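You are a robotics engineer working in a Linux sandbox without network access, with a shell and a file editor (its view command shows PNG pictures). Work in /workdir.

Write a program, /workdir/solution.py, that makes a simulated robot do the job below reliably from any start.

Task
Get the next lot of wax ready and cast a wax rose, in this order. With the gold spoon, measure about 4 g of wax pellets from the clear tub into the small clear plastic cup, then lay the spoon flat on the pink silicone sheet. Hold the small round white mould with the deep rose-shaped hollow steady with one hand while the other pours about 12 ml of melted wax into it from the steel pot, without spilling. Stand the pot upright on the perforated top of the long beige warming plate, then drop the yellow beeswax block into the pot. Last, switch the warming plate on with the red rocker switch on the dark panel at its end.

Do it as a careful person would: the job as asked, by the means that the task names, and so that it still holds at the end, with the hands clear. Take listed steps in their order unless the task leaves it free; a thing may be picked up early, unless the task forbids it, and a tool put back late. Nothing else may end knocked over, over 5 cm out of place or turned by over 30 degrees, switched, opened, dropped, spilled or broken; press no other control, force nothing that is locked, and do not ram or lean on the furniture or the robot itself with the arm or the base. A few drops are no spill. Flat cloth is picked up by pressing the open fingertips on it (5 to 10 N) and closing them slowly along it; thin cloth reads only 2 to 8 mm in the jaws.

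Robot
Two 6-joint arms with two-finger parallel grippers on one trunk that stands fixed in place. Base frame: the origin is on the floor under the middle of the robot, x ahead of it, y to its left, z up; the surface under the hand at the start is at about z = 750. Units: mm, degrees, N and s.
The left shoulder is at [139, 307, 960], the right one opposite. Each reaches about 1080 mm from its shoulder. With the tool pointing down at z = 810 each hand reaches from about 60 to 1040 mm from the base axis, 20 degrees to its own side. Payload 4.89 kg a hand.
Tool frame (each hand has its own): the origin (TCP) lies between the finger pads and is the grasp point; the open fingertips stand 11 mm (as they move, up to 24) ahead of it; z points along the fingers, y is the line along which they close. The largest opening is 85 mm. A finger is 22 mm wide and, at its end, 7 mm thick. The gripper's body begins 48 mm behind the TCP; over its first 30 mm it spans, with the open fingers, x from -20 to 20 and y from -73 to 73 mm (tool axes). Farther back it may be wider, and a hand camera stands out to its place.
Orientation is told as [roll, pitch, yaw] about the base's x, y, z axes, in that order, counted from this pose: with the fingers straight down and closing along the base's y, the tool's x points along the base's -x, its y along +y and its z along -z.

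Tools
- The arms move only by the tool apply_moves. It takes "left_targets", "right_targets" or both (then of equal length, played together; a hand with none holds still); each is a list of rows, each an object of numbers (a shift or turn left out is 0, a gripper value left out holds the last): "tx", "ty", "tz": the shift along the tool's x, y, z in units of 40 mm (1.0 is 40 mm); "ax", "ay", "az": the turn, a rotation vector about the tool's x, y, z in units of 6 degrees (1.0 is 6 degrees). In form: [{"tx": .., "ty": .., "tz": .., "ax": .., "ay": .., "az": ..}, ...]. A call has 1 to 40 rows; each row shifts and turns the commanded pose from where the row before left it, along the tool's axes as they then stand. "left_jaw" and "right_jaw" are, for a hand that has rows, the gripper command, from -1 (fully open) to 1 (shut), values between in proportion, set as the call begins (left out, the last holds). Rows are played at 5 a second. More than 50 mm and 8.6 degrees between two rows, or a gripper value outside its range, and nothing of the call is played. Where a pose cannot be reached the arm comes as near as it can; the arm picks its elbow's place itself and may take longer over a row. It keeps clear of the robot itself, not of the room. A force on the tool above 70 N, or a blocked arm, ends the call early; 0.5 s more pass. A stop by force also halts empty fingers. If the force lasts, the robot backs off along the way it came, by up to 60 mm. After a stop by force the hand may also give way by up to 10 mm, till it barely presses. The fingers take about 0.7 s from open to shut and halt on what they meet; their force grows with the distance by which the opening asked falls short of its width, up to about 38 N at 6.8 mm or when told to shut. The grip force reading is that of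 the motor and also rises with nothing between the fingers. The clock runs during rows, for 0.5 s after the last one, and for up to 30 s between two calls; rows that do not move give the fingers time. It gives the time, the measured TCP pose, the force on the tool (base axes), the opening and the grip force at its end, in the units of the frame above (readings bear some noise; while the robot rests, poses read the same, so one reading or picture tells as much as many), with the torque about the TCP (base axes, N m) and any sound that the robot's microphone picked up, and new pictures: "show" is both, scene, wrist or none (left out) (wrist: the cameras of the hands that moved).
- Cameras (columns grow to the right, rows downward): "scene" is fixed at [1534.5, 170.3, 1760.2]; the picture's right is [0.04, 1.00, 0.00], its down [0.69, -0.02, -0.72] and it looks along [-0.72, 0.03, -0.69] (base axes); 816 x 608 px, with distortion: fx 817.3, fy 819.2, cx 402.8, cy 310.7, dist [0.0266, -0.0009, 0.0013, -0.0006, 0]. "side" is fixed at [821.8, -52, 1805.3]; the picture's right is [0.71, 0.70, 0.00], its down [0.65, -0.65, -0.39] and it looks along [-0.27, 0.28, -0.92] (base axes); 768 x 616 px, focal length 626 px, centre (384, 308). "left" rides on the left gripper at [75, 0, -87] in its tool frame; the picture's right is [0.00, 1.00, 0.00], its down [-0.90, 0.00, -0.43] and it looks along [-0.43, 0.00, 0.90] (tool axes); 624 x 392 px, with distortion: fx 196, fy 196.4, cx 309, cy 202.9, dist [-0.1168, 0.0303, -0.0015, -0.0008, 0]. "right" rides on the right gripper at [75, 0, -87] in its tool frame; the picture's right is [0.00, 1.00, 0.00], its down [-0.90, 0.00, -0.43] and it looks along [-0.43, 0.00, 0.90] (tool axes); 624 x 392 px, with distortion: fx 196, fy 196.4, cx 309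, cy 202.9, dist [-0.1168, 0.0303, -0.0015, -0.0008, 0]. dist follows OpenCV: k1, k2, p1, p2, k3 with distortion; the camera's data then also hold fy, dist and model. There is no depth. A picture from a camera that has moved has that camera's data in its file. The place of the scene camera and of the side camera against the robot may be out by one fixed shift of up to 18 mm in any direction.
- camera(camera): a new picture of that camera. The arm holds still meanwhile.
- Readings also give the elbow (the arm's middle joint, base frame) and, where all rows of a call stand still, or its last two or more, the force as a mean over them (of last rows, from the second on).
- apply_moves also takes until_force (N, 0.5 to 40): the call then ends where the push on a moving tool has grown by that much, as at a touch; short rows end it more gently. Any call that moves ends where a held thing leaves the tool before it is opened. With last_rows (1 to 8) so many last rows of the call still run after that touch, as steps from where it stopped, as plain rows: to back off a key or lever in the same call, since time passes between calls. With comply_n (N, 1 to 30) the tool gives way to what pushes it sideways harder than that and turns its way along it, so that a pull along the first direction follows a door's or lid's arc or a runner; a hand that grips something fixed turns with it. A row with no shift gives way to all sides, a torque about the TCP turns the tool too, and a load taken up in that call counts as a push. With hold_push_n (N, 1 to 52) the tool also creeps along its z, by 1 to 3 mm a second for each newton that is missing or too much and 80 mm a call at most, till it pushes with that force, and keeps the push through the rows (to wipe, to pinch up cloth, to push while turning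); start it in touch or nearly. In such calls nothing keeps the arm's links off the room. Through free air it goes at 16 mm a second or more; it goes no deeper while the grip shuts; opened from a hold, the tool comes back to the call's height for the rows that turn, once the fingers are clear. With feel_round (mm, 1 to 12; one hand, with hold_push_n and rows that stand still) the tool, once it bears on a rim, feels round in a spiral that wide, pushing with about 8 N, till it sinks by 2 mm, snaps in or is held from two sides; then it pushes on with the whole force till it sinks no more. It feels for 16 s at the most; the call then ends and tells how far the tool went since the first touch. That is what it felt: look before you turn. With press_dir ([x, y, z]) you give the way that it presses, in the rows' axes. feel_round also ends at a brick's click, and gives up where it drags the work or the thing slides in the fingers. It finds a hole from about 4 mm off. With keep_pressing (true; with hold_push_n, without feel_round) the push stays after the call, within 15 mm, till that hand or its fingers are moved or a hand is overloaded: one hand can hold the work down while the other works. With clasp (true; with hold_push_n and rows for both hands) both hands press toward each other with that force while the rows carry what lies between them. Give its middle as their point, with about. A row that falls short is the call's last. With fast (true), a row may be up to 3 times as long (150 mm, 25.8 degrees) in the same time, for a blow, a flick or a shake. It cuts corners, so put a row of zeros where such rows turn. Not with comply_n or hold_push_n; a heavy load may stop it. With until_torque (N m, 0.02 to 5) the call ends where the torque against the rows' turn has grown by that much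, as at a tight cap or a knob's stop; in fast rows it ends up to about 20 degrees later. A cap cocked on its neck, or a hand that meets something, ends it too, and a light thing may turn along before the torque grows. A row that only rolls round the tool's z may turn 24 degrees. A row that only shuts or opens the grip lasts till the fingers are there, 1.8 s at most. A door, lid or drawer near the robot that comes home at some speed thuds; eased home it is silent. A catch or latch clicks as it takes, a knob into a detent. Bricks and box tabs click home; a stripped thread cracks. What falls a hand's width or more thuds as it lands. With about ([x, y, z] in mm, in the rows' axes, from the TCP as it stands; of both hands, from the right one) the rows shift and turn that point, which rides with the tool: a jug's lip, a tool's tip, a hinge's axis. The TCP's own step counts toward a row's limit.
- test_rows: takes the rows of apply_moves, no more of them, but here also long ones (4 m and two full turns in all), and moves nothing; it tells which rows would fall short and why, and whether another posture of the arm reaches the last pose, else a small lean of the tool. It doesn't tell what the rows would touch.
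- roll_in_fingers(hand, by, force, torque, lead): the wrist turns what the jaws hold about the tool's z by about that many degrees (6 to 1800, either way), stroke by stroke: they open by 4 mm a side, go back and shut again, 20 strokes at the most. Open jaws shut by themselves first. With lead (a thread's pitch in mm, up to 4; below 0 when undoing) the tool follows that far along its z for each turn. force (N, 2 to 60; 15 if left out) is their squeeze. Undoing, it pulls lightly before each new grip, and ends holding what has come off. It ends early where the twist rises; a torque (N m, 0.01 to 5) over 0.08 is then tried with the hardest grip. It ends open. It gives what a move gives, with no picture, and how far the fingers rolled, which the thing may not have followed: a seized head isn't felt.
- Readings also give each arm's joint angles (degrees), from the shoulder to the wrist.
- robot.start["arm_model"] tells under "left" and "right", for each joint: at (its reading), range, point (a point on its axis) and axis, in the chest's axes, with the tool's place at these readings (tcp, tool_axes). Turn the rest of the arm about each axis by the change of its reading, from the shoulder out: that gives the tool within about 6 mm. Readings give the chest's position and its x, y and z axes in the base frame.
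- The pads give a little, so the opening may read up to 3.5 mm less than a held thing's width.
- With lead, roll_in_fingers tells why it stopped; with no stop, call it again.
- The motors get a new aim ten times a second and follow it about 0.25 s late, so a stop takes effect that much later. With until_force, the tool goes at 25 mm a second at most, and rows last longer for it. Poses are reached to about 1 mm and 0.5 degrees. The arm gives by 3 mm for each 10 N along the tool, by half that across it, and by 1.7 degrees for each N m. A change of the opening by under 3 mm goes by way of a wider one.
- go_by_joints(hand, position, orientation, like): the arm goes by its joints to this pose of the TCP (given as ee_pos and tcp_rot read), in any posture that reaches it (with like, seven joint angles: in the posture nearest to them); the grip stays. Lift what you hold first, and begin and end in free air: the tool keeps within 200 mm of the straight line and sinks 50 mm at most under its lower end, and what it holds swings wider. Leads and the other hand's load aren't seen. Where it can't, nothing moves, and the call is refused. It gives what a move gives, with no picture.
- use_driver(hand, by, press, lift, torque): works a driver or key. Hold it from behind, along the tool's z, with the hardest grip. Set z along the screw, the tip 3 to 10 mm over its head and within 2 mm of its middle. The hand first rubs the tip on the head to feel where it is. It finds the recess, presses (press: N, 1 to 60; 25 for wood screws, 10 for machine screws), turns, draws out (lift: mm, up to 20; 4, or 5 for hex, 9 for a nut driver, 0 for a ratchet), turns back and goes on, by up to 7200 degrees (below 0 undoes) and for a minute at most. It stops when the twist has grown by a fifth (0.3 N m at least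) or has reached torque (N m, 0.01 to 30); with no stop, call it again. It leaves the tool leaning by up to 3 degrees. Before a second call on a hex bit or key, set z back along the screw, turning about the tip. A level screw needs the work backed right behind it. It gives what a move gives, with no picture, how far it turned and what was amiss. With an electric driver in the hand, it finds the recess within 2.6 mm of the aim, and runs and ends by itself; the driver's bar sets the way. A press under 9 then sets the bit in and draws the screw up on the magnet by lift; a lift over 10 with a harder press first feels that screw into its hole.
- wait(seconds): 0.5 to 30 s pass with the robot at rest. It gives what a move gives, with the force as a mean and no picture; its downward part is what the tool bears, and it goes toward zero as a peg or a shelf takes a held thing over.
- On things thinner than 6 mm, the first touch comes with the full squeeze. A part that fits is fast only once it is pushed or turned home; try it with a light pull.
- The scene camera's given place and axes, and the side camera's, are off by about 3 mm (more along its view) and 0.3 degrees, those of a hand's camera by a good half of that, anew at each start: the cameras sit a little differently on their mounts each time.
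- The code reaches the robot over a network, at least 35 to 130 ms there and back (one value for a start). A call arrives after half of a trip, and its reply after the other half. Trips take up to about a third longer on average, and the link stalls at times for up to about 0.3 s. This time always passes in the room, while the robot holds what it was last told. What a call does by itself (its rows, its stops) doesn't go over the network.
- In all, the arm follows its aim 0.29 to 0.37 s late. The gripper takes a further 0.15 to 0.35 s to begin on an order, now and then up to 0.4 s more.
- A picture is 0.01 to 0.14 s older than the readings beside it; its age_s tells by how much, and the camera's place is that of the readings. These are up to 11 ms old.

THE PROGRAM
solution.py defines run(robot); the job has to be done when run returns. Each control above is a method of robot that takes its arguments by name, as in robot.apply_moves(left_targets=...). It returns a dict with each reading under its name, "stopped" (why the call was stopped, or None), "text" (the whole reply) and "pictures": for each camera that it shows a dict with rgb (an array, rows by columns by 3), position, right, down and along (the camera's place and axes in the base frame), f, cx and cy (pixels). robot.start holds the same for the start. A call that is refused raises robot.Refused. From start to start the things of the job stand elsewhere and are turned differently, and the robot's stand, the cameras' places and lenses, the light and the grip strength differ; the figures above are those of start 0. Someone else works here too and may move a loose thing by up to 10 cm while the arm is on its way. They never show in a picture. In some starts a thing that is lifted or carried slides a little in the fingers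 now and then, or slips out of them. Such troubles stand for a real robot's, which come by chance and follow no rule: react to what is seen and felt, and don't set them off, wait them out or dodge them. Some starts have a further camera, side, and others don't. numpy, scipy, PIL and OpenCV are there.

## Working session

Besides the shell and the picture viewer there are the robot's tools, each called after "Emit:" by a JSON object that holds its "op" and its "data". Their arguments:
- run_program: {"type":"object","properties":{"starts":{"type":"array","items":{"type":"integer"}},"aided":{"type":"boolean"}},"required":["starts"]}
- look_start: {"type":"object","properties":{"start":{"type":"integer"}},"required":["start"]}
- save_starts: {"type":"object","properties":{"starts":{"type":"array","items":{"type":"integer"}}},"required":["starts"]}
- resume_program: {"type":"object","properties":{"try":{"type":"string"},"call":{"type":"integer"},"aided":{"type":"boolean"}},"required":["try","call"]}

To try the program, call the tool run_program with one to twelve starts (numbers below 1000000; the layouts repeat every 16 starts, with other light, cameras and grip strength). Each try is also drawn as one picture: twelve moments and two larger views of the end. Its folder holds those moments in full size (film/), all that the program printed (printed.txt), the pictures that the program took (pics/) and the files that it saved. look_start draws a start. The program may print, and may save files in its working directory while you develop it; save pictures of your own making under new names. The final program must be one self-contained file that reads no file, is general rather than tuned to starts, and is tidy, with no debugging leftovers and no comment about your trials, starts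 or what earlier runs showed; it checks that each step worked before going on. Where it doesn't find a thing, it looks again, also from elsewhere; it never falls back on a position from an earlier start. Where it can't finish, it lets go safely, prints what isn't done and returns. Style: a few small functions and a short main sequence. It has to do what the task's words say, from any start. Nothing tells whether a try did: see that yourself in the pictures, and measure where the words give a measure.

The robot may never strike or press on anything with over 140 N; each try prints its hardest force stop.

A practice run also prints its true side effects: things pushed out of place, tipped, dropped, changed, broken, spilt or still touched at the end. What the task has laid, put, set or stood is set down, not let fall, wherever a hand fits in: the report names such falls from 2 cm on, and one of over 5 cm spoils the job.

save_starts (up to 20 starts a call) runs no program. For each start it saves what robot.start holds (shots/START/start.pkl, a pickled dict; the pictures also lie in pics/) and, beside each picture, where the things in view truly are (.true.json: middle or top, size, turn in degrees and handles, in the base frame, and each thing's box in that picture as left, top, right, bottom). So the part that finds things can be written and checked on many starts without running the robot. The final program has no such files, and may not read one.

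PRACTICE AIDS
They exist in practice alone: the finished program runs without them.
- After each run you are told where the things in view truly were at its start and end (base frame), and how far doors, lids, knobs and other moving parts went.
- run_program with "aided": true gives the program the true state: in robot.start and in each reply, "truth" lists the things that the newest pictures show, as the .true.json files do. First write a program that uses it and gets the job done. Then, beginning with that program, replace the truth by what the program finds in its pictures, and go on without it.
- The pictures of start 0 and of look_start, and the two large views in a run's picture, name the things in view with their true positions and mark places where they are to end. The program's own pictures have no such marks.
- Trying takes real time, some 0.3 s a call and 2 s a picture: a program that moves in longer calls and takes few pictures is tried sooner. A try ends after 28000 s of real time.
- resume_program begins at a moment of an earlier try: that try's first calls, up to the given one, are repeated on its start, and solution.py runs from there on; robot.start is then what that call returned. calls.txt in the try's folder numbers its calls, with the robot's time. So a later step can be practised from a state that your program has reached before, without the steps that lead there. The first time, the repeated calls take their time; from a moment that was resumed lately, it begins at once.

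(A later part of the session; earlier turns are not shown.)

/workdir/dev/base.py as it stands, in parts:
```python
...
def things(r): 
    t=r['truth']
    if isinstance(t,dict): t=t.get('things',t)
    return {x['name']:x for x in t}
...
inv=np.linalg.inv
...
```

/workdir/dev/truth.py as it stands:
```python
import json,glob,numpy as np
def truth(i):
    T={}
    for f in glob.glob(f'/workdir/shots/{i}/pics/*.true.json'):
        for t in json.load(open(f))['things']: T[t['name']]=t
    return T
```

View /tmp/a.png

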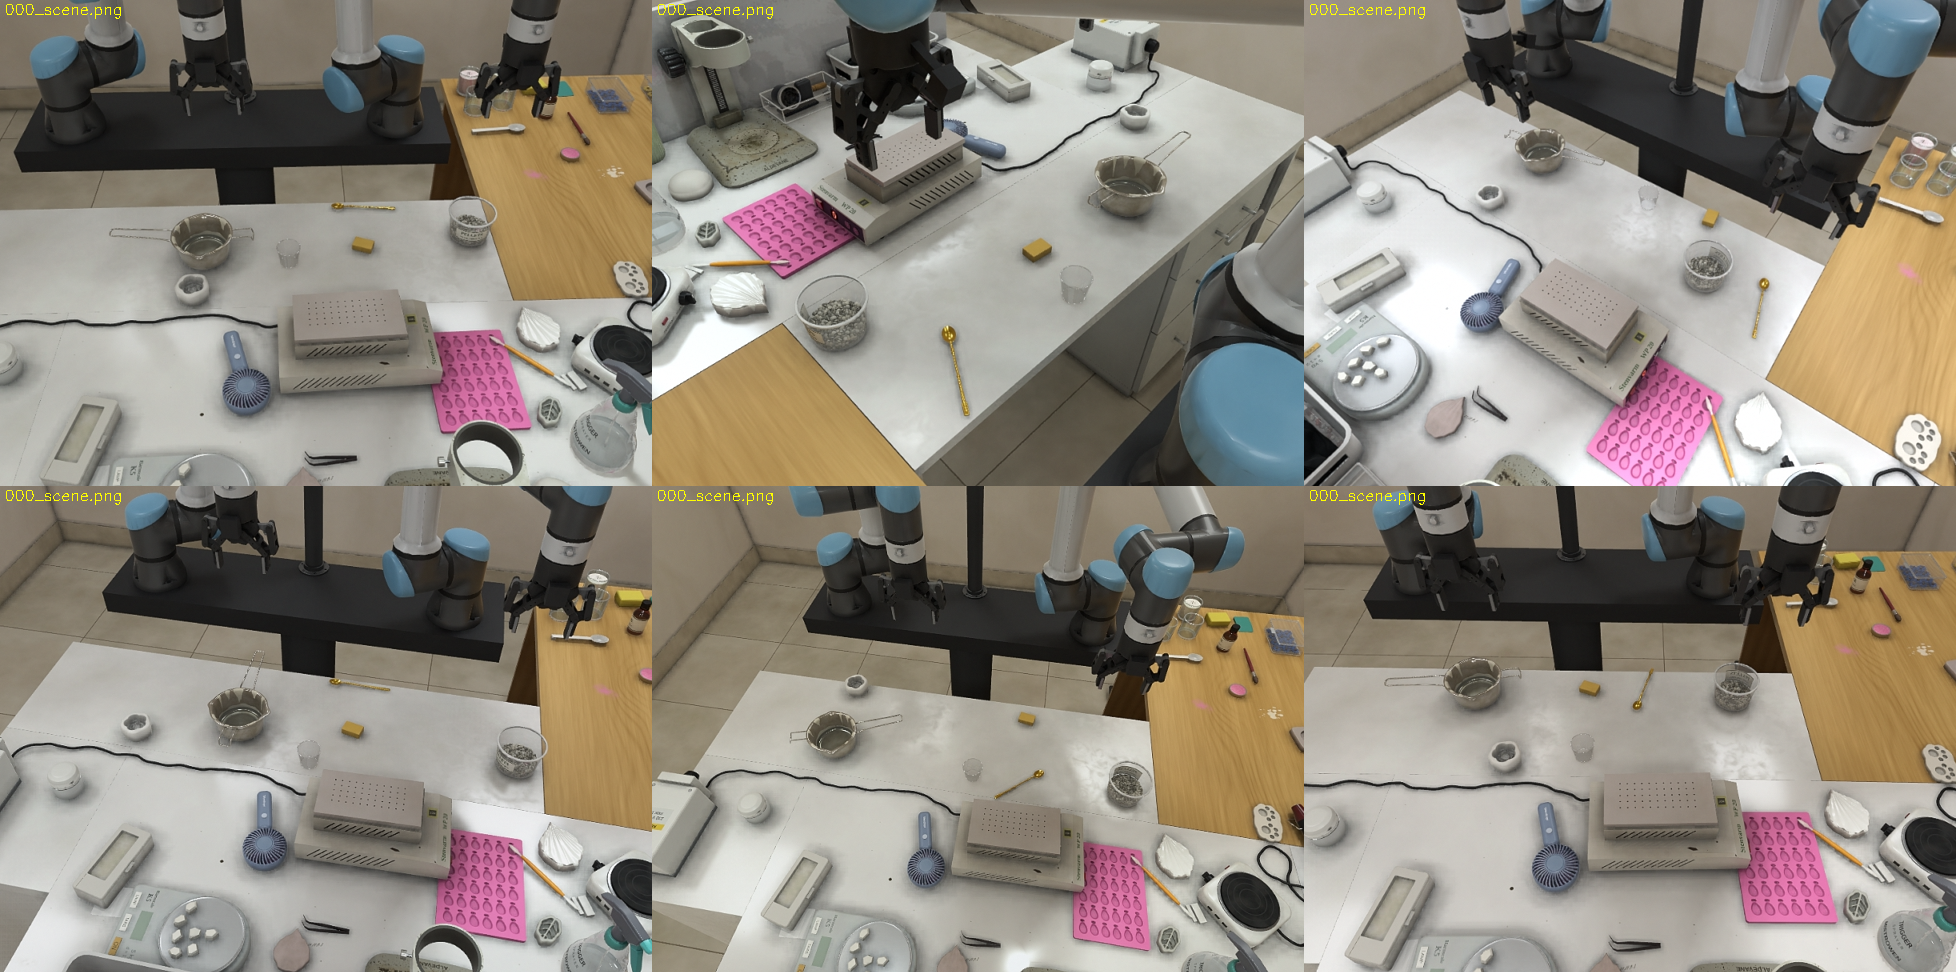

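```bash
mkdir -p /workdir/src; cd /workdir; cat > src/a_geometry.py <<'EOF'
"""Measure wax pellets, cast a wax rose and put the pot on the warming plate.

Lengths are in mm, angles in degrees, poses are 4 x 4 matrices in the robot's base frame.
"""
import itertools

import cv2
import numpy as np
from numpy.linalg import inv, norm
from scipy.spatial.transform import Rotation

TABLE = 750.0
UP = np.array([0.0, 0.0, 1.0])
DOWN = np.diag([-1.0, 1.0, -1.0, 1.0])


class Failed(Exception):
    """A step did not work."""


# ---------------------------------------------------------------- geometry

def frame(place=(0, 0, 0), heading=0.0, pitch=0.0, roll=0.0):
    pose = np.eye(4)
    pose[:3, :3] = Rotation.from_euler("xyz", [roll, pitch, heading], degrees=True).as_matrix()
    pose[:3, 3] = place
    return pose


def shift(x=0.0, y=0.0, z=0.0):
    return frame((x, y, z))


def tool(place, heading=0.0, lean=0.0):
    """A tool pose, fingers down, with the wrist leaning towards the heading."""
    return frame(place, heading, lean) @ DOWN


def above(pose, height):
    """The place at a height over the table that lies straight above or below a pose."""
    return np.array([pose[0, 3], pose[1, 3], TABLE + height])


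def heading_of(pose):
    return np.degrees(np.arctan2(pose[1, 1], pose[0, 1])) - 90


def apply(pose, points):
    return points @ np.swapaxes(pose[..., :3, :3], -1, -2) + pose[..., None, :3, 3]


def turn_between(a, b):
    return Rotation.from_matrix(a[:3, :3].T @ b[:3, :3]).as_rotvec(degrees=True)


def blend(a, b, share):
    pose = a.copy()
    pose[:3, :3] = a[:3, :3] @ Rotation.from_rotvec(share * turn_between(a, b), degrees=True).as_matrix()
    pose[:3, 3] += share * (b[:3, 3] - a[:3, 3])
    return pose


def distance(a, b):
    return norm(a[:3, 3] - b[:3, 3])


def ring(radius, z, count=90):
    angle = np.linspace(0, 2 * np.pi, count, endpoint=False)
    return np.stack([radius * np.cos(angle), radius * np.sin(angle), z + 0 * angle], -1)


EOF
cat > src/b_room.py <<'EOF'
# ---------------------------------------------------------------- reach and clearance
# Arms, hands and loads are covered by balls (x, y, z, radius).

def balls(points, radius):
    return np.concatenate([points, np.full(points.shape[:-1] + (1,), radius)], -1)


def carried(poses, shape):
    places = apply(poses, shape[:, :3])
    return np.concatenate([places, np.broadcast_to(shape[:, 3:], places.shape[:-1] + (1,))], -1)


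HAND = np.array([(0, 0, -75, 34), (0, 0, -105, 39), (0, 0, -140, 39), (0, 0, -175, 41), (0, 0, -210, 42),
                 (0, 0, -255, 43), (-42, 0, -100, 24), (80, 0, -98, 21)]
                + [(0, s * y, z, r) for s in (-1, 1)
                   for y, z, r in [(28, 10, 11), (36, -18, 15), (42, -40, 19), (42, -66, 23)]], float)
POT = np.concatenate([balls(ring(61, 57, 20), 8), balls(ring(48, 32, 12), 10), balls(ring(38, 12, 12), 12),
                      [(-100, 0, 52, 20), (130, 0, 68, 14), (155, 0, 70, 14), (180, 0, 72, 14)]])
SPOON = np.array([(0, 0, 3, 12), (-40, 0, 0, 5), (-70, 0, 0, 5), (-130, 0, 0, 8)], float)
NOTHING = np.zeros((0, 4))
JOINT_RANGE = np.array([(-170, -95, 20, -66, 12, -175), (170, 112, 164, 273, 168, 175)])


def posture(side, poses):
    """Solve the arm (side 1 left, -1 right) for tool poses: degrees to spare, wrist balls, arm balls."""
    def dot(a, b):
        return (a * b).sum(-1)

    def rod(a, b, radius, count):
        return balls(a[:, None] + np.linspace(0, 1, count)[:, None] * (b - a)[:, None], radius)

    along, camera = poses[:, :3, 2], poses[:, :3, 0]
    wrist = poses[:, :3, 3] - 242 * along
    base = np.broadcast_to([60, 420 * side, 960], wrist.shape)
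    x, y, _ = (wrist - base).T
    swing = np.arctan2(y, x) + side * np.arcsin(np.minimum(134 / np.hypot(x, y), 1))
    out = np.stack([np.cos(swing), np.sin(swing), 0 * swing], -1)
    across = side * np.cross(out, UP)
    link = side * np.cross(across, along)
    link /= norm(link, axis=-1, keepdims=True) + 1e-9
    reach = wrist - 100 * link - 134 * across - base
    bend = np.arccos(np.clip((dot(reach, reach) - 425 ** 2 - 392 ** 2) / (2 * 425 * 392), -1, 1))
    lean = np.arctan2(dot(reach, out), reach[:, 2]) - np.arctan2(392 * np.sin(bend), 425 + 392 * np.cos(bend))
    nod = (lean + bend - np.arctan2(dot(link, out), link[:, 2]) + np.pi / 2 + 1.3) % (2 * np.pi) - 1.3
    roll = side * np.arctan2(dot(np.cross(link, camera), along), -dot(link, camera))
    joints = np.degrees(np.stack([-side * swing, lean, bend, nod, np.arccos(dot(along, across)), np.unwrap(roll)], -1))
    spare = np.minimum(joints - JOINT_RANGE[0], JOINT_RANGE[1] - joints).min()
    elbow = base + 425 * (np.sin(lean)[:, None] * out + np.cos(lean)[:, None] * UP)
    near = [rod(wrist, wrist - 115 * link, 43, 3), rod(wrist - 100 * link, base + reach - 10 * across, 43, 3)]
    far = [rod(base + reach, elbow, 46, 7), rod(elbow, elbow + 150 * across, 62, 3),
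           rod(elbow + 138 * across, base + 138 * across, 58, 6), rod(base, base - 120 * UP, 65, 2)]
    return min(spare, np.hypot(x, y).min() / 4 - 45), np.concatenate(near, 1), np.concatenate(far, 1)


def ball_gap(a, b):
    gaps = norm(a[..., :, None, :3] - b[..., None, :, :3], axis=-1) - a[..., :, None, 3] - b[..., None, :, 3]
    return gaps.min(initial=1e3)


def block_gap(shape, blocks):
    """Gap between balls and upright rounded blocks (x, y, half x, half y, rounding, top)."""
    shape = shape.reshape(-1, 1, 4)
    aside = np.maximum(norm(np.maximum(abs(shape[..., :2] - blocks[:, :2]) - blocks[:, 2:4], 0), axis=-1) - blocks[:, 4], 0)
    return (np.hypot(aside, np.maximum(shape[..., 2] - blocks[:, 5], 0)) - shape[..., 3]).min()


def obstacles(things, without=()):
    """The robot's stand, the things seen, and the cluttered bench beside and behind the warming plate."""
    blocks = [(50, 0, 125, 545, 0, 800), (-20, 0, 0, 0, 30, 2000)]
    for name, pose in things.items():
        for x, y, half_x, half_y, rounding, top in BULK.get(name, ()) if name not in without else ():
            blocks.append((*(pose @ (x, y, 0, 1))[:2], half_x, half_y, rounding, pose[2, 3] + top))
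    return np.array(blocks, float)


BULK = {"tub": [(0, 0, 0, 0, 53, 70)], "cup": [(0, 0, 0, 0, 27, 45)], "mould": [(0, 0, 0, 0, 35, 36)],
        "block": [(0, 0, 0, 0, 27, 16)],
        "pot": [(0, 0, 0, 0, 72, 62), (-95, 0, 0, 0, 22, 62), (115, 0, 0, 0, 25, 72), (170, 0, 0, 0, 25, 76)],
        "plate": [(0, 0, 50, 94, 0, 0), (11, 16, 82, 146, 0, -44), (250, -400, 290, 300, 0, -60),
                  (100, -870, 120, 120, 0, 20), (420, 200, 160, 170, 0, 200), (215, 420, 0, 0, 65, 100),
                  (40, 520, 0, 0, 90, -30), (-36, 374, 0, 0, 55, -84)]}


def body(side, poses, load=NOTHING):
    _, wrist, arm = posture(side, poses)
    return np.concatenate([carried(poses, np.concatenate([HAND, load])), wrist, arm], 1)


def clearance(side, poses, blocks, load=NOTHING, other=NOTHING):
    """The least room in mm along tool poses; a degree of joint travel counts as 2 mm."""
    poses = np.array(poses)
    spare, wrist, arm = posture(side, poses)
    if spare < 0:
        return 2 * spare - 50
    hand = carried(poses, np.concatenate([HAND, load]))
    whole = np.concatenate([hand, wrist, arm[:, :-2]], 1)
    return min(2 * spare, block_gap(whole, blocks), ball_gap(whole, other) - 10, ball_gap(hand, arm) + 10)


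def routes(start, goal):
    """Ways up, across and down between two poses that turn either way about the vertical."""
    swing = (heading_of(goal) - heading_of(start) + 180) % 360 - 180
    for extra, rise, bulge in itertools.product((0, -360 * np.sign(swing)), (0, 50, 120, 220),
                                                ((0, 0), (120, 0), (-120, 0), (0, 150), (0, -150))):
        turn = swing + extra
        end = frame(heading=-turn) @ goal
        top = max(start[2, 3], goal[2, 3]) + rise
        way = [start]
        for share in np.linspace(0, 1, 3 + int(abs(turn) / 15 + distance(start, goal) / 60)):
            pose = frame(heading=share * turn) @ blend(start, end, share)
            place = start[:2, 3] + share * (goal[:2, 3] - start[:2, 3]) + np.sin(np.pi * share) * np.array(bulge)
            pose[:3, 3] = (*place, top)
            way.append(pose)
        yield np.array(way + [goal]), (abs(extra) + 2 * rise + norm(bulge)) / 40


def best_route(side, start, goal, blocks, grip=np.eye(4), load=NOTHING, other=NOTHING):
    """The roomiest short way for a load (grip: the tool in the load's frame), as (room, tool poses)."""
    best = (-np.inf, None, None)
    for way, detour in sorted(routes(start, goal), key=lambda route: route[1]):
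        if 40 - detour <= best[0]:
            break
        room = min(clearance(side, way[1:-1] @ grip, blocks, carried(inv(grip), load), other), 40)
        if posture(side, way @ grip)[0] > -3 and room - detour > best[0]:
            best = (room - detour, room, way[1:] @ grip)
    return (best[1], best[2]) if best[2] is not None else (-100, None)


EOF
cat > /tmp/t1.py <<'EOF'
import sys,time; sys.path.insert(0,'dev')
from truth import truth
exec(open('src/a_geometry.py').read()+open('src/b_room.py').read())
def layout(i):
    T=truth(i); c=lambda n:np.array([*T[n]['centre'][:2],750.])
    y=T['steel melting pot']['yaw']
    return dict(plate=frame(T['warming plate top']['top']),tub=frame(c('tub of wax pellets')),cup=frame(c('small weighing cup')),mould=frame(c('white rose mould')),block=frame(c('yellow beeswax block'),T['yellow beeswax block']['yaw']),pot=frame(c('steel melting pot'),y)@shift(-41),spoon=frame(c('gold wax spoon'),T['gold wax spoon']['yaw']+180)@shift(60,0,7))
POT_GRIP=tool((73,0,49),0,30)
HELD=inv(shift(68,0,60)@frame(pitch=-9)@shift(-68,0,-60))@POT_GRIP
def pouring(mould,az,spout,tilt,back=0,rise=0):
    t=np.radians(tilt); z=44+max(33*(61*np.cos(t)-16*np.sin(t))/(16*np.cos(t)+61*np.sin(t)),10) if tilt>30 else 90
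    return frame(above(mould,z+rise),az)@shift(-back)@frame(heading=-90*spout,roll=-spout*tilt)@shift(0,-63*spout,-61)
def holding(mould,az): return tool(above(mould,23),az,62)@shift(0,0,-5)
def search(th,offs=(-30,-15,0,15,30,45,60)):
    out=[]; m=th['mould']; B=obstacles(th,('pot','mould')); load=carried(inv(HELD),POT)
    for side,spout,az in itertools.product((-1,1),(1,-1),range(0,360,10)):
        P=np.array([pouring(m,az,spout,0,70),pouring(m,az,spout,25,50,-10),pouring(m,az,spout,42,20),pouring(m,az,spout,58)])@HELD
        c1=clearance(side,P,B,load)
        if c1<0: continue
        O=body(side,P).reshape(-1,4); L=carried(P,load).reshape(-1,4)
        for off in offs:
            Hh=holding(m,az+spout*off); Q=np.array([shift(0,0,40)@Hh@shift(0,0,-70),Hh])
            c2=clearance(-side,Q,B,other=O); c3=ball_gap(carried(Hh,HAND),L)+15
            out.append((round(min(c1,c2,c3)),side,spout,az,off,round(c1),round(c2),round(c3)))
    return sorted(out,reverse=True)
if __name__=='__main__':
  for i in range(16):
    th=layout(i); t=time.time(); o=search(th)
    print(i,th['mould'][:2,3],'grasp R %.0f L %.0f'%tuple(clearance(s,[th['pot']@POT_GRIP@shift(0,0,-70),th['pot']@POT_GRIP],obstacles(th,('pot',))) for s in(-1,1)),[next((x for x in o if x[1]==s and x[2]==p),None) for s in(-1,1) for p in(1,-1)],round(time.time()-t,1))
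EOF
python /tmp/t1.py
```

```text
0 [623. -62.] grasp R 64 L 62 [(19, -1, 1, 40, 45, 21, 26, 19), (20, -1, -1, 80, 0, 27, 20, 31), (15, 1, 1, 280, 15, 15, 27, 27), (19, 1, -1, 350, 45, 40, 19, 19)] 1.5
1 [ 627. -298.] grasp R 63 L 74 [(22, -1, 1, 50, 15, 22, 23, 27), (20, -1, -1, 60, 0, 28, 20, 31), (12, 1, 1, 260, 15, 12, 37, 27), (23, 1, -1, 80, 15, 27, 23, 27)] 0.7
2 [ 579. -167.] grasp R 61 L 71 [(24, -1, 1, 40, 30, 25, 24, 24), (20, -1, -1, 70, 0, 31, 20, 31), (21, 1, 1, 280, 15, 26, 21, 27), (20, 1, -1, 80, 15, 26, 20, 27)] 0.9
3 [ 450. -280.] grasp R 84 L 63 [(27, -1, 1, 70, 15, 83, 37, 27), (20, -1, -1, 30, 0, 22, 20, 31), (19, 1, 1, 210, 45, 20, 33, 19), (27, 1, -1, 350, 15, 43, 37, 27)] 1.0
4 [ 429. -312.] grasp R 84 L 61 [(27, -1, 1, 80, 15, 77, 35, 27), (9, -1, -1, 30, 0, 9, 20, 31), (17, 1, 1, 200, 45, 21, 17, 19), (27, 1, -1, 350, 15, 40, 37, 27)] 1.5
5 [ 364. -251.] grasp R 71 L 62 [(25, -1, 1, 60, 15, 27, 25, 27), (15, -1, -1, 30, 15, 15, 29, 27), (25, 1, 1, 120, 15, 33, 25, 27), (21, 1, -1, 310, 30, 21, 40, 24)] 1.1
6 [ 614. -264.] grasp R 55 L 68 [(26, -1, 1, 50, 15, 26, 32, 27), (20, -1, -1, 60, 0, 30, 20, 31), (19, 1, 1, 270, 15, 19, 37, 27), (27, 1, -1, 80, 15, 38, 36, 27)] 0.7
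7 [ 418. -266.] grasp R 81 L 57 [(27, -1, 1, 80, 15, 81, 37, 27), (20, -1, -1, 30, 0, 22, 20, 31), (20, 1, 1, 130, 0, 24, 20, 31), (27, 1, -1, 350, 15, 43, 37, 27)] 1.1
8 [ 582. -318.] grasp R 83 L 43 [(27, -1, 1, 90, 15, 44, 30, 27), (27, -1, -1, 210, 15, 28, 30, 27), (27, 1, 1, 210, 15, 31, 28, 27), (27, 1, -1, 80, 15, 33, 28, 27)] 0.8
9 [ 407. -284.] grasp R 71 L 49 [(27, -1, 1, 80, 15, 80, 36, 27), (15, -1, -1, 30, 0, 15, 20, 31), (19, 1, 1, 130, 0, 19, 20, 31), (27, 1, -1, 350, 15, 41, 37, 27)] 0.7
10 [ 434. -336.] grasp R 64 L 80 [(27, -1, 1, 60, 15, 83, 37, 27), (3, -1, -1, 30, 0, 3, 20, 31), (19, 1, 1, 200, 45, 25, 22, 19), (27, 1, -1, 350, 15, 38, 37, 27)] 0.9
11 [ 458. -205.] grasp R 78 L 31 [(27, -1, 1, 50, 15, 86, 32, 27), (27, -1, -1, 40, 15, 29, 36, 27), (20, 1, 1, 130, 0, 35, 20, 31), (27, 1, -1, 350, 15, 51, 37, 27)] 1.0
12 [ 474. -329.] grasp R 85 L 66 [(27, -1, 1, 80, 15, 76, 37, 27), (19, -1, -1, 180, 30, 23, 19, 24), (24, 1, 1, 210, 30, 26, 24, 24), (27, 1, -1, 350, 15, 41, 37, 27)] 1.2
13 [ 514. -343.] grasp R 86 L 49 [(27, -1, 1, 80, 15, 67, 37, 27), (24, -1, -1, 170, 15, 26, 24, 27), (24, 1, 1, 210, 30, 28, 35, 24), (27, 1, -1, 350, 15, 42, 29, 27)] 1.4
14 [673. -76.] grasp R 65 L -90 [(16, -1, 1, 20, 60, 43, 17, 16), (17, -1, -1, 80, 0, 25, 17, 31), None, (19, 1, -1, 350, 45, 45, 19, 19)] 0.9
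15 [ 521. -325.] grasp R 85 L 63 [(27, -1, 1, 50, 15, 87, 33, 27), (23, -1, -1, 170, 15, 28, 23, 27), (24, 1, 1, 210, 30, 30, 33, 24), (27, 1, -1, 350, 15, 43, 37, 27)] 1.1
```

```bash
cd /workdir; ls; ls src dev runs | head -100; cat src/a_geometry.py src/b_room.py
```

```text
dev
pics
runs
shots
solution.py
src
start0
dev:
base.py
cam.py
fit.py
kin.py
mont.py
truth.py

runs:
002_start0
003_start0
004_start0
005_start4
006_start4
007_start20
007_start4
009_start100
009_start116
009_start132
009_start148
009_start164
009_start180
009_start20
009_start36
009_start4
009_start52
009_start68
009_start84

src:
a_geometry.py
b_room.py
"""Measure wax pellets, cast a wax rose and put the pot on the warming plate.

Lengths are in mm, angles in degrees, poses are 4 x 4 matrices in the robot's base frame.
"""
import itertools

import cv2
import numpy as np
from numpy.linalg import inv, norm
from scipy.spatial.transform import Rotation

TABLE = 750.0
UP = np.array([0.0, 0.0, 1.0])
DOWN = np.diag([-1.0, 1.0, -1.0, 1.0])


class Failed(Exception):
    """A step did not work."""


# ---------------------------------------------------------------- geometry

def frame(place=(0, 0, 0), heading=0.0, pitch=0.0, roll=0.0):
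    pose = np.eye(4)
    pose[:3, :3] = Rotation.from_euler("xyz", [roll, pitch, heading], degrees=True).as_matrix()
    pose[:3, 3] = place
    return pose


def shift(x=0.0, y=0.0, z=0.0):
    return frame((x, y, z))


def tool(place, heading=0.0, lean=0.0):
    """A tool pose, fingers down, with the wrist leaning towards the heading."""
    return frame(place, heading, lean) @ DOWN


def above(pose, height):
    """The place at a height over the table that lies straight above or below a pose."""
    return np.array([pose[0, 3], pose[1, 3], TABLE + height])


def heading_of(pose):
    return np.degrees(np.arctan2(pose[1, 1], pose[0, 1])) - 90


def apply(pose, points):
    return points @ np.swapaxes(pose[..., :3, :3], -1, -2) + pose[..., None, :3, 3]


def turn_between(a, b):
    return Rotation.from_matrix(a[:3, :3].T @ b[:3, :3]).as_rotvec(degrees=True)


def blend(a, b, share):
    pose = a.copy()
    pose[:3, :3] = a[:3, :3] @ Rotation.from_rotvec(share * turn_between(a, b), degrees=True).as_matrix()
    pose[:3, 3] += share * (b[:3, 3] - a[:3, 3])
    return pose


def distance(a, b):
    return norm(a[:3, 3] - b[:3, 3])


def ring(radius, z, count=90):
    angle = np.linspace(0, 2 * np.pi, count, endpoint=False)
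    return np.stack([radius * np.cos(angle), radius * np.sin(angle), z + 0 * angle], -1)


# ---------------------------------------------------------------- reach and clearance
# Arms, hands and loads are covered by balls (x, y, z, radius).

def balls(points, radius):
    return np.concatenate([points, np.full(points.shape[:-1] + (1,), radius)], -1)


def carried(poses, shape):
    places = apply(poses, shape[:, :3])
    return np.concatenate([places, np.broadcast_to(shape[:, 3:], places.shape[:-1] + (1,))], -1)


HAND = np.array([(0, 0, -75, 34), (0, 0, -105, 39), (0, 0, -140, 39), (0, 0, -175, 41), (0, 0, -210, 42),
                 (0, 0, -255, 43), (-42, 0, -100, 24), (80, 0, -98, 21)]
                + [(0, s * y, z, r) for s in (-1, 1)
                   for y, z, r in [(28, 10, 11), (36, -18, 15), (42, -40, 19), (42, -66, 23)]], float)
POT = np.concatenate([balls(ring(61, 57, 20), 8), balls(ring(48, 32, 12), 10), balls(ring(38, 12, 12), 12),
                      [(-100, 0, 52, 20), (130, 0, 68, 14), (155, 0, 70, 14), (180, 0, 72, 14)]])
SPOON = np.array([(0, 0, 3, 12), (-40, 0, 0, 5), (-70, 0, 0, 5), (-130, 0, 0, 8)], float)
NOTHING = np.zeros((0, 4))
JOINT_RANGE = np.array([(-170, -95, 20, -66, 12, -175), (170, 112, 164, 273, 168, 175)])


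def posture(side, poses):
    """Solve the arm (side 1 left, -1 right) for tool poses: degrees to spare, wrist balls, arm balls."""
    def dot(a, b):
        return (a * b).sum(-1)

    def rod(a, b, radius, count):
        return balls(a[:, None] + np.linspace(0, 1, count)[:, None] * (b - a)[:, None], radius)

    along, camera = poses[:, :3, 2], poses[:, :3, 0]
    wrist = poses[:, :3, 3] - 242 * along
    base = np.broadcast_to([60, 420 * side, 960], wrist.shape)
    x, y, _ = (wrist - base).T
    swing = np.arctan2(y, x) + side * np.arcsin(np.minimum(134 / np.hypot(x, y), 1))
    out = np.stack([np.cos(swing), np.sin(swing), 0 * swing], -1)
    across = side * np.cross(out, UP)
    link = side * np.cross(across, along)
    link /= norm(link, axis=-1, keepdims=True) + 1e-9
    reach = wrist - 100 * link - 134 * across - base
    bend = np.arccos(np.clip((dot(reach, reach) - 425 ** 2 - 392 ** 2) / (2 * 425 * 392), -1, 1))
    lean = np.arctan2(dot(reach, out), reach[:, 2]) - np.arctan2(392 * np.sin(bend), 425 + 392 * np.cos(bend))
    nod = (lean + bend - np.arctan2(dot(link, out), link[:, 2]) + np.pi / 2 + 1.3) % (2 * np.pi) - 1.3
    roll = side * np.arctan2(dot(np.cross(link, camera), along), -dot(link, camera))
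    joints = np.degrees(np.stack([-side * swing, lean, bend, nod, np.arccos(dot(along, across)), np.unwrap(roll)], -1))
    spare = np.minimum(joints - JOINT_RANGE[0], JOINT_RANGE[1] - joints).min()
    elbow = base + 425 * (np.sin(lean)[:, None] * out + np.cos(lean)[:, None] * UP)
    near = [rod(wrist, wrist - 115 * link, 43, 3), rod(wrist - 100 * link, base + reach - 10 * across, 43, 3)]
    far = [rod(base + reach, elbow, 46, 7), rod(elbow, elbow + 150 * across, 62, 3),
           rod(elbow + 138 * across, base + 138 * across, 58, 6), rod(base, base - 120 * UP, 65, 2)]
    return min(spare, np.hypot(x, y).min() / 4 - 45), np.concatenate(near, 1), np.concatenate(far, 1)


def ball_gap(a, b):
    gaps = norm(a[..., :, None, :3] - b[..., None, :, :3], axis=-1) - a[..., :, None, 3] - b[..., None, :, 3]
    return gaps.min(initial=1e3)


def block_gap(shape, blocks):
    """Gap between balls and upright rounded blocks (x, y, half x, half y, rounding, top)."""
    shape = shape.reshape(-1, 1, 4)
    aside = np.maximum(norm(np.maximum(abs(shape[..., :2] - blocks[:, :2]) - blocks[:, 2:4], 0), axis=-1) - blocks[:, 4], 0)
    return (np.hypot(aside, np.maximum(shape[..., 2] - blocks[:, 5], 0)) - shape[..., 3]).min()


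def obstacles(things, without=()):
    """The robot's stand, the things seen, and the cluttered bench beside and behind the warming plate."""
    blocks = [(50, 0, 125, 545, 0, 800), (-20, 0, 0, 0, 30, 2000)]
    for name, pose in things.items():
        for x, y, half_x, half_y, rounding, top in BULK.get(name, ()) if name not in without else ():
            blocks.append((*(pose @ (x, y, 0, 1))[:2], half_x, half_y, rounding, pose[2, 3] + top))
    return np.array(blocks, float)


BULK = {"tub": [(0, 0, 0, 0, 53, 70)], "cup": [(0, 0, 0, 0, 27, 45)], "mould": [(0, 0, 0, 0, 35, 36)],
        "block": [(0, 0, 0, 0, 27, 16)],
        "pot": [(0, 0, 0, 0, 72, 62), (-95, 0, 0, 0, 22, 62), (115, 0, 0, 0, 25, 72), (170, 0, 0, 0, 25, 76)],
        "plate": [(0, 0, 50, 94, 0, 0), (11, 16, 82, 146, 0, -44), (250, -400, 290, 300, 0, -60),
                  (100, -870, 120, 120, 0, 20), (420, 200, 160, 170, 0, 200), (215, 420, 0, 0, 65, 100),
                  (40, 520, 0, 0, 90, -30), (-36, 374, 0, 0, 55, -84)]}


def body(side, poses, load=NOTHING):
    _, wrist, arm = posture(side, poses)
    return np.concatenate([carried(poses, np.concatenate([HAND, load])), wrist, arm], 1)


def clearance(side, poses, blocks, load=NOTHING, other=NOTHING):
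    """The least room in mm along tool poses; a degree of joint travel counts as 2 mm."""
    poses = np.array(poses)
    spare, wrist, arm = posture(side, poses)
    if spare < 0:
        return 2 * spare - 50
    hand = carried(poses, np.concatenate([HAND, load]))
    whole = np.concatenate([hand, wrist, arm[:, :-2]], 1)
    return min(2 * spare, block_gap(whole, blocks), ball_gap(whole, other) - 10, ball_gap(hand, arm) + 10)


def routes(start, goal):
    """Ways up, across and down between two poses that turn either way about the vertical."""
    swing = (heading_of(goal) - heading_of(start) + 180) % 360 - 180
    for extra, rise, bulge in itertools.product((0, -360 * np.sign(swing)), (0, 50, 120, 220),
                                                ((0, 0), (120, 0), (-120, 0), (0, 150), (0, -150))):
        turn = swing + extra
        end = frame(heading=-turn) @ goal
        top = max(start[2, 3], goal[2, 3]) + rise
        way = [start]
        for share in np.linspace(0, 1, 3 + int(abs(turn) / 15 + distance(start, goal) / 60)):
            pose = frame(heading=share * turn) @ blend(start, end, share)
            place = start[:2, 3] + share * (goal[:2, 3] - start[:2, 3]) + np.sin(np.pi * share) * np.array(bulge)
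            pose[:3, 3] = (*place, top)
            way.append(pose)
        yield np.array(way + [goal]), (abs(extra) + 2 * rise + norm(bulge)) / 40


def best_route(side, start, goal, blocks, grip=np.eye(4), load=NOTHING, other=NOTHING):
    """The roomiest short way for a load (grip: the tool in the load's frame), as (room, tool poses)."""
    best = (-np.inf, None, None)
    for way, detour in sorted(routes(start, goal), key=lambda route: route[1]):
        if 40 - detour <= best[0]:
            break
        room = min(clearance(side, way[1:-1] @ grip, blocks, carried(inv(grip), load), other), 40)
        if posture(side, way @ grip)[0] > -3 and room - detour > best[0]:
            best = (room - detour, room, way[1:] @ grip)
    return (best[1], best[2]) if best[2] is not None else (-100, None)
```

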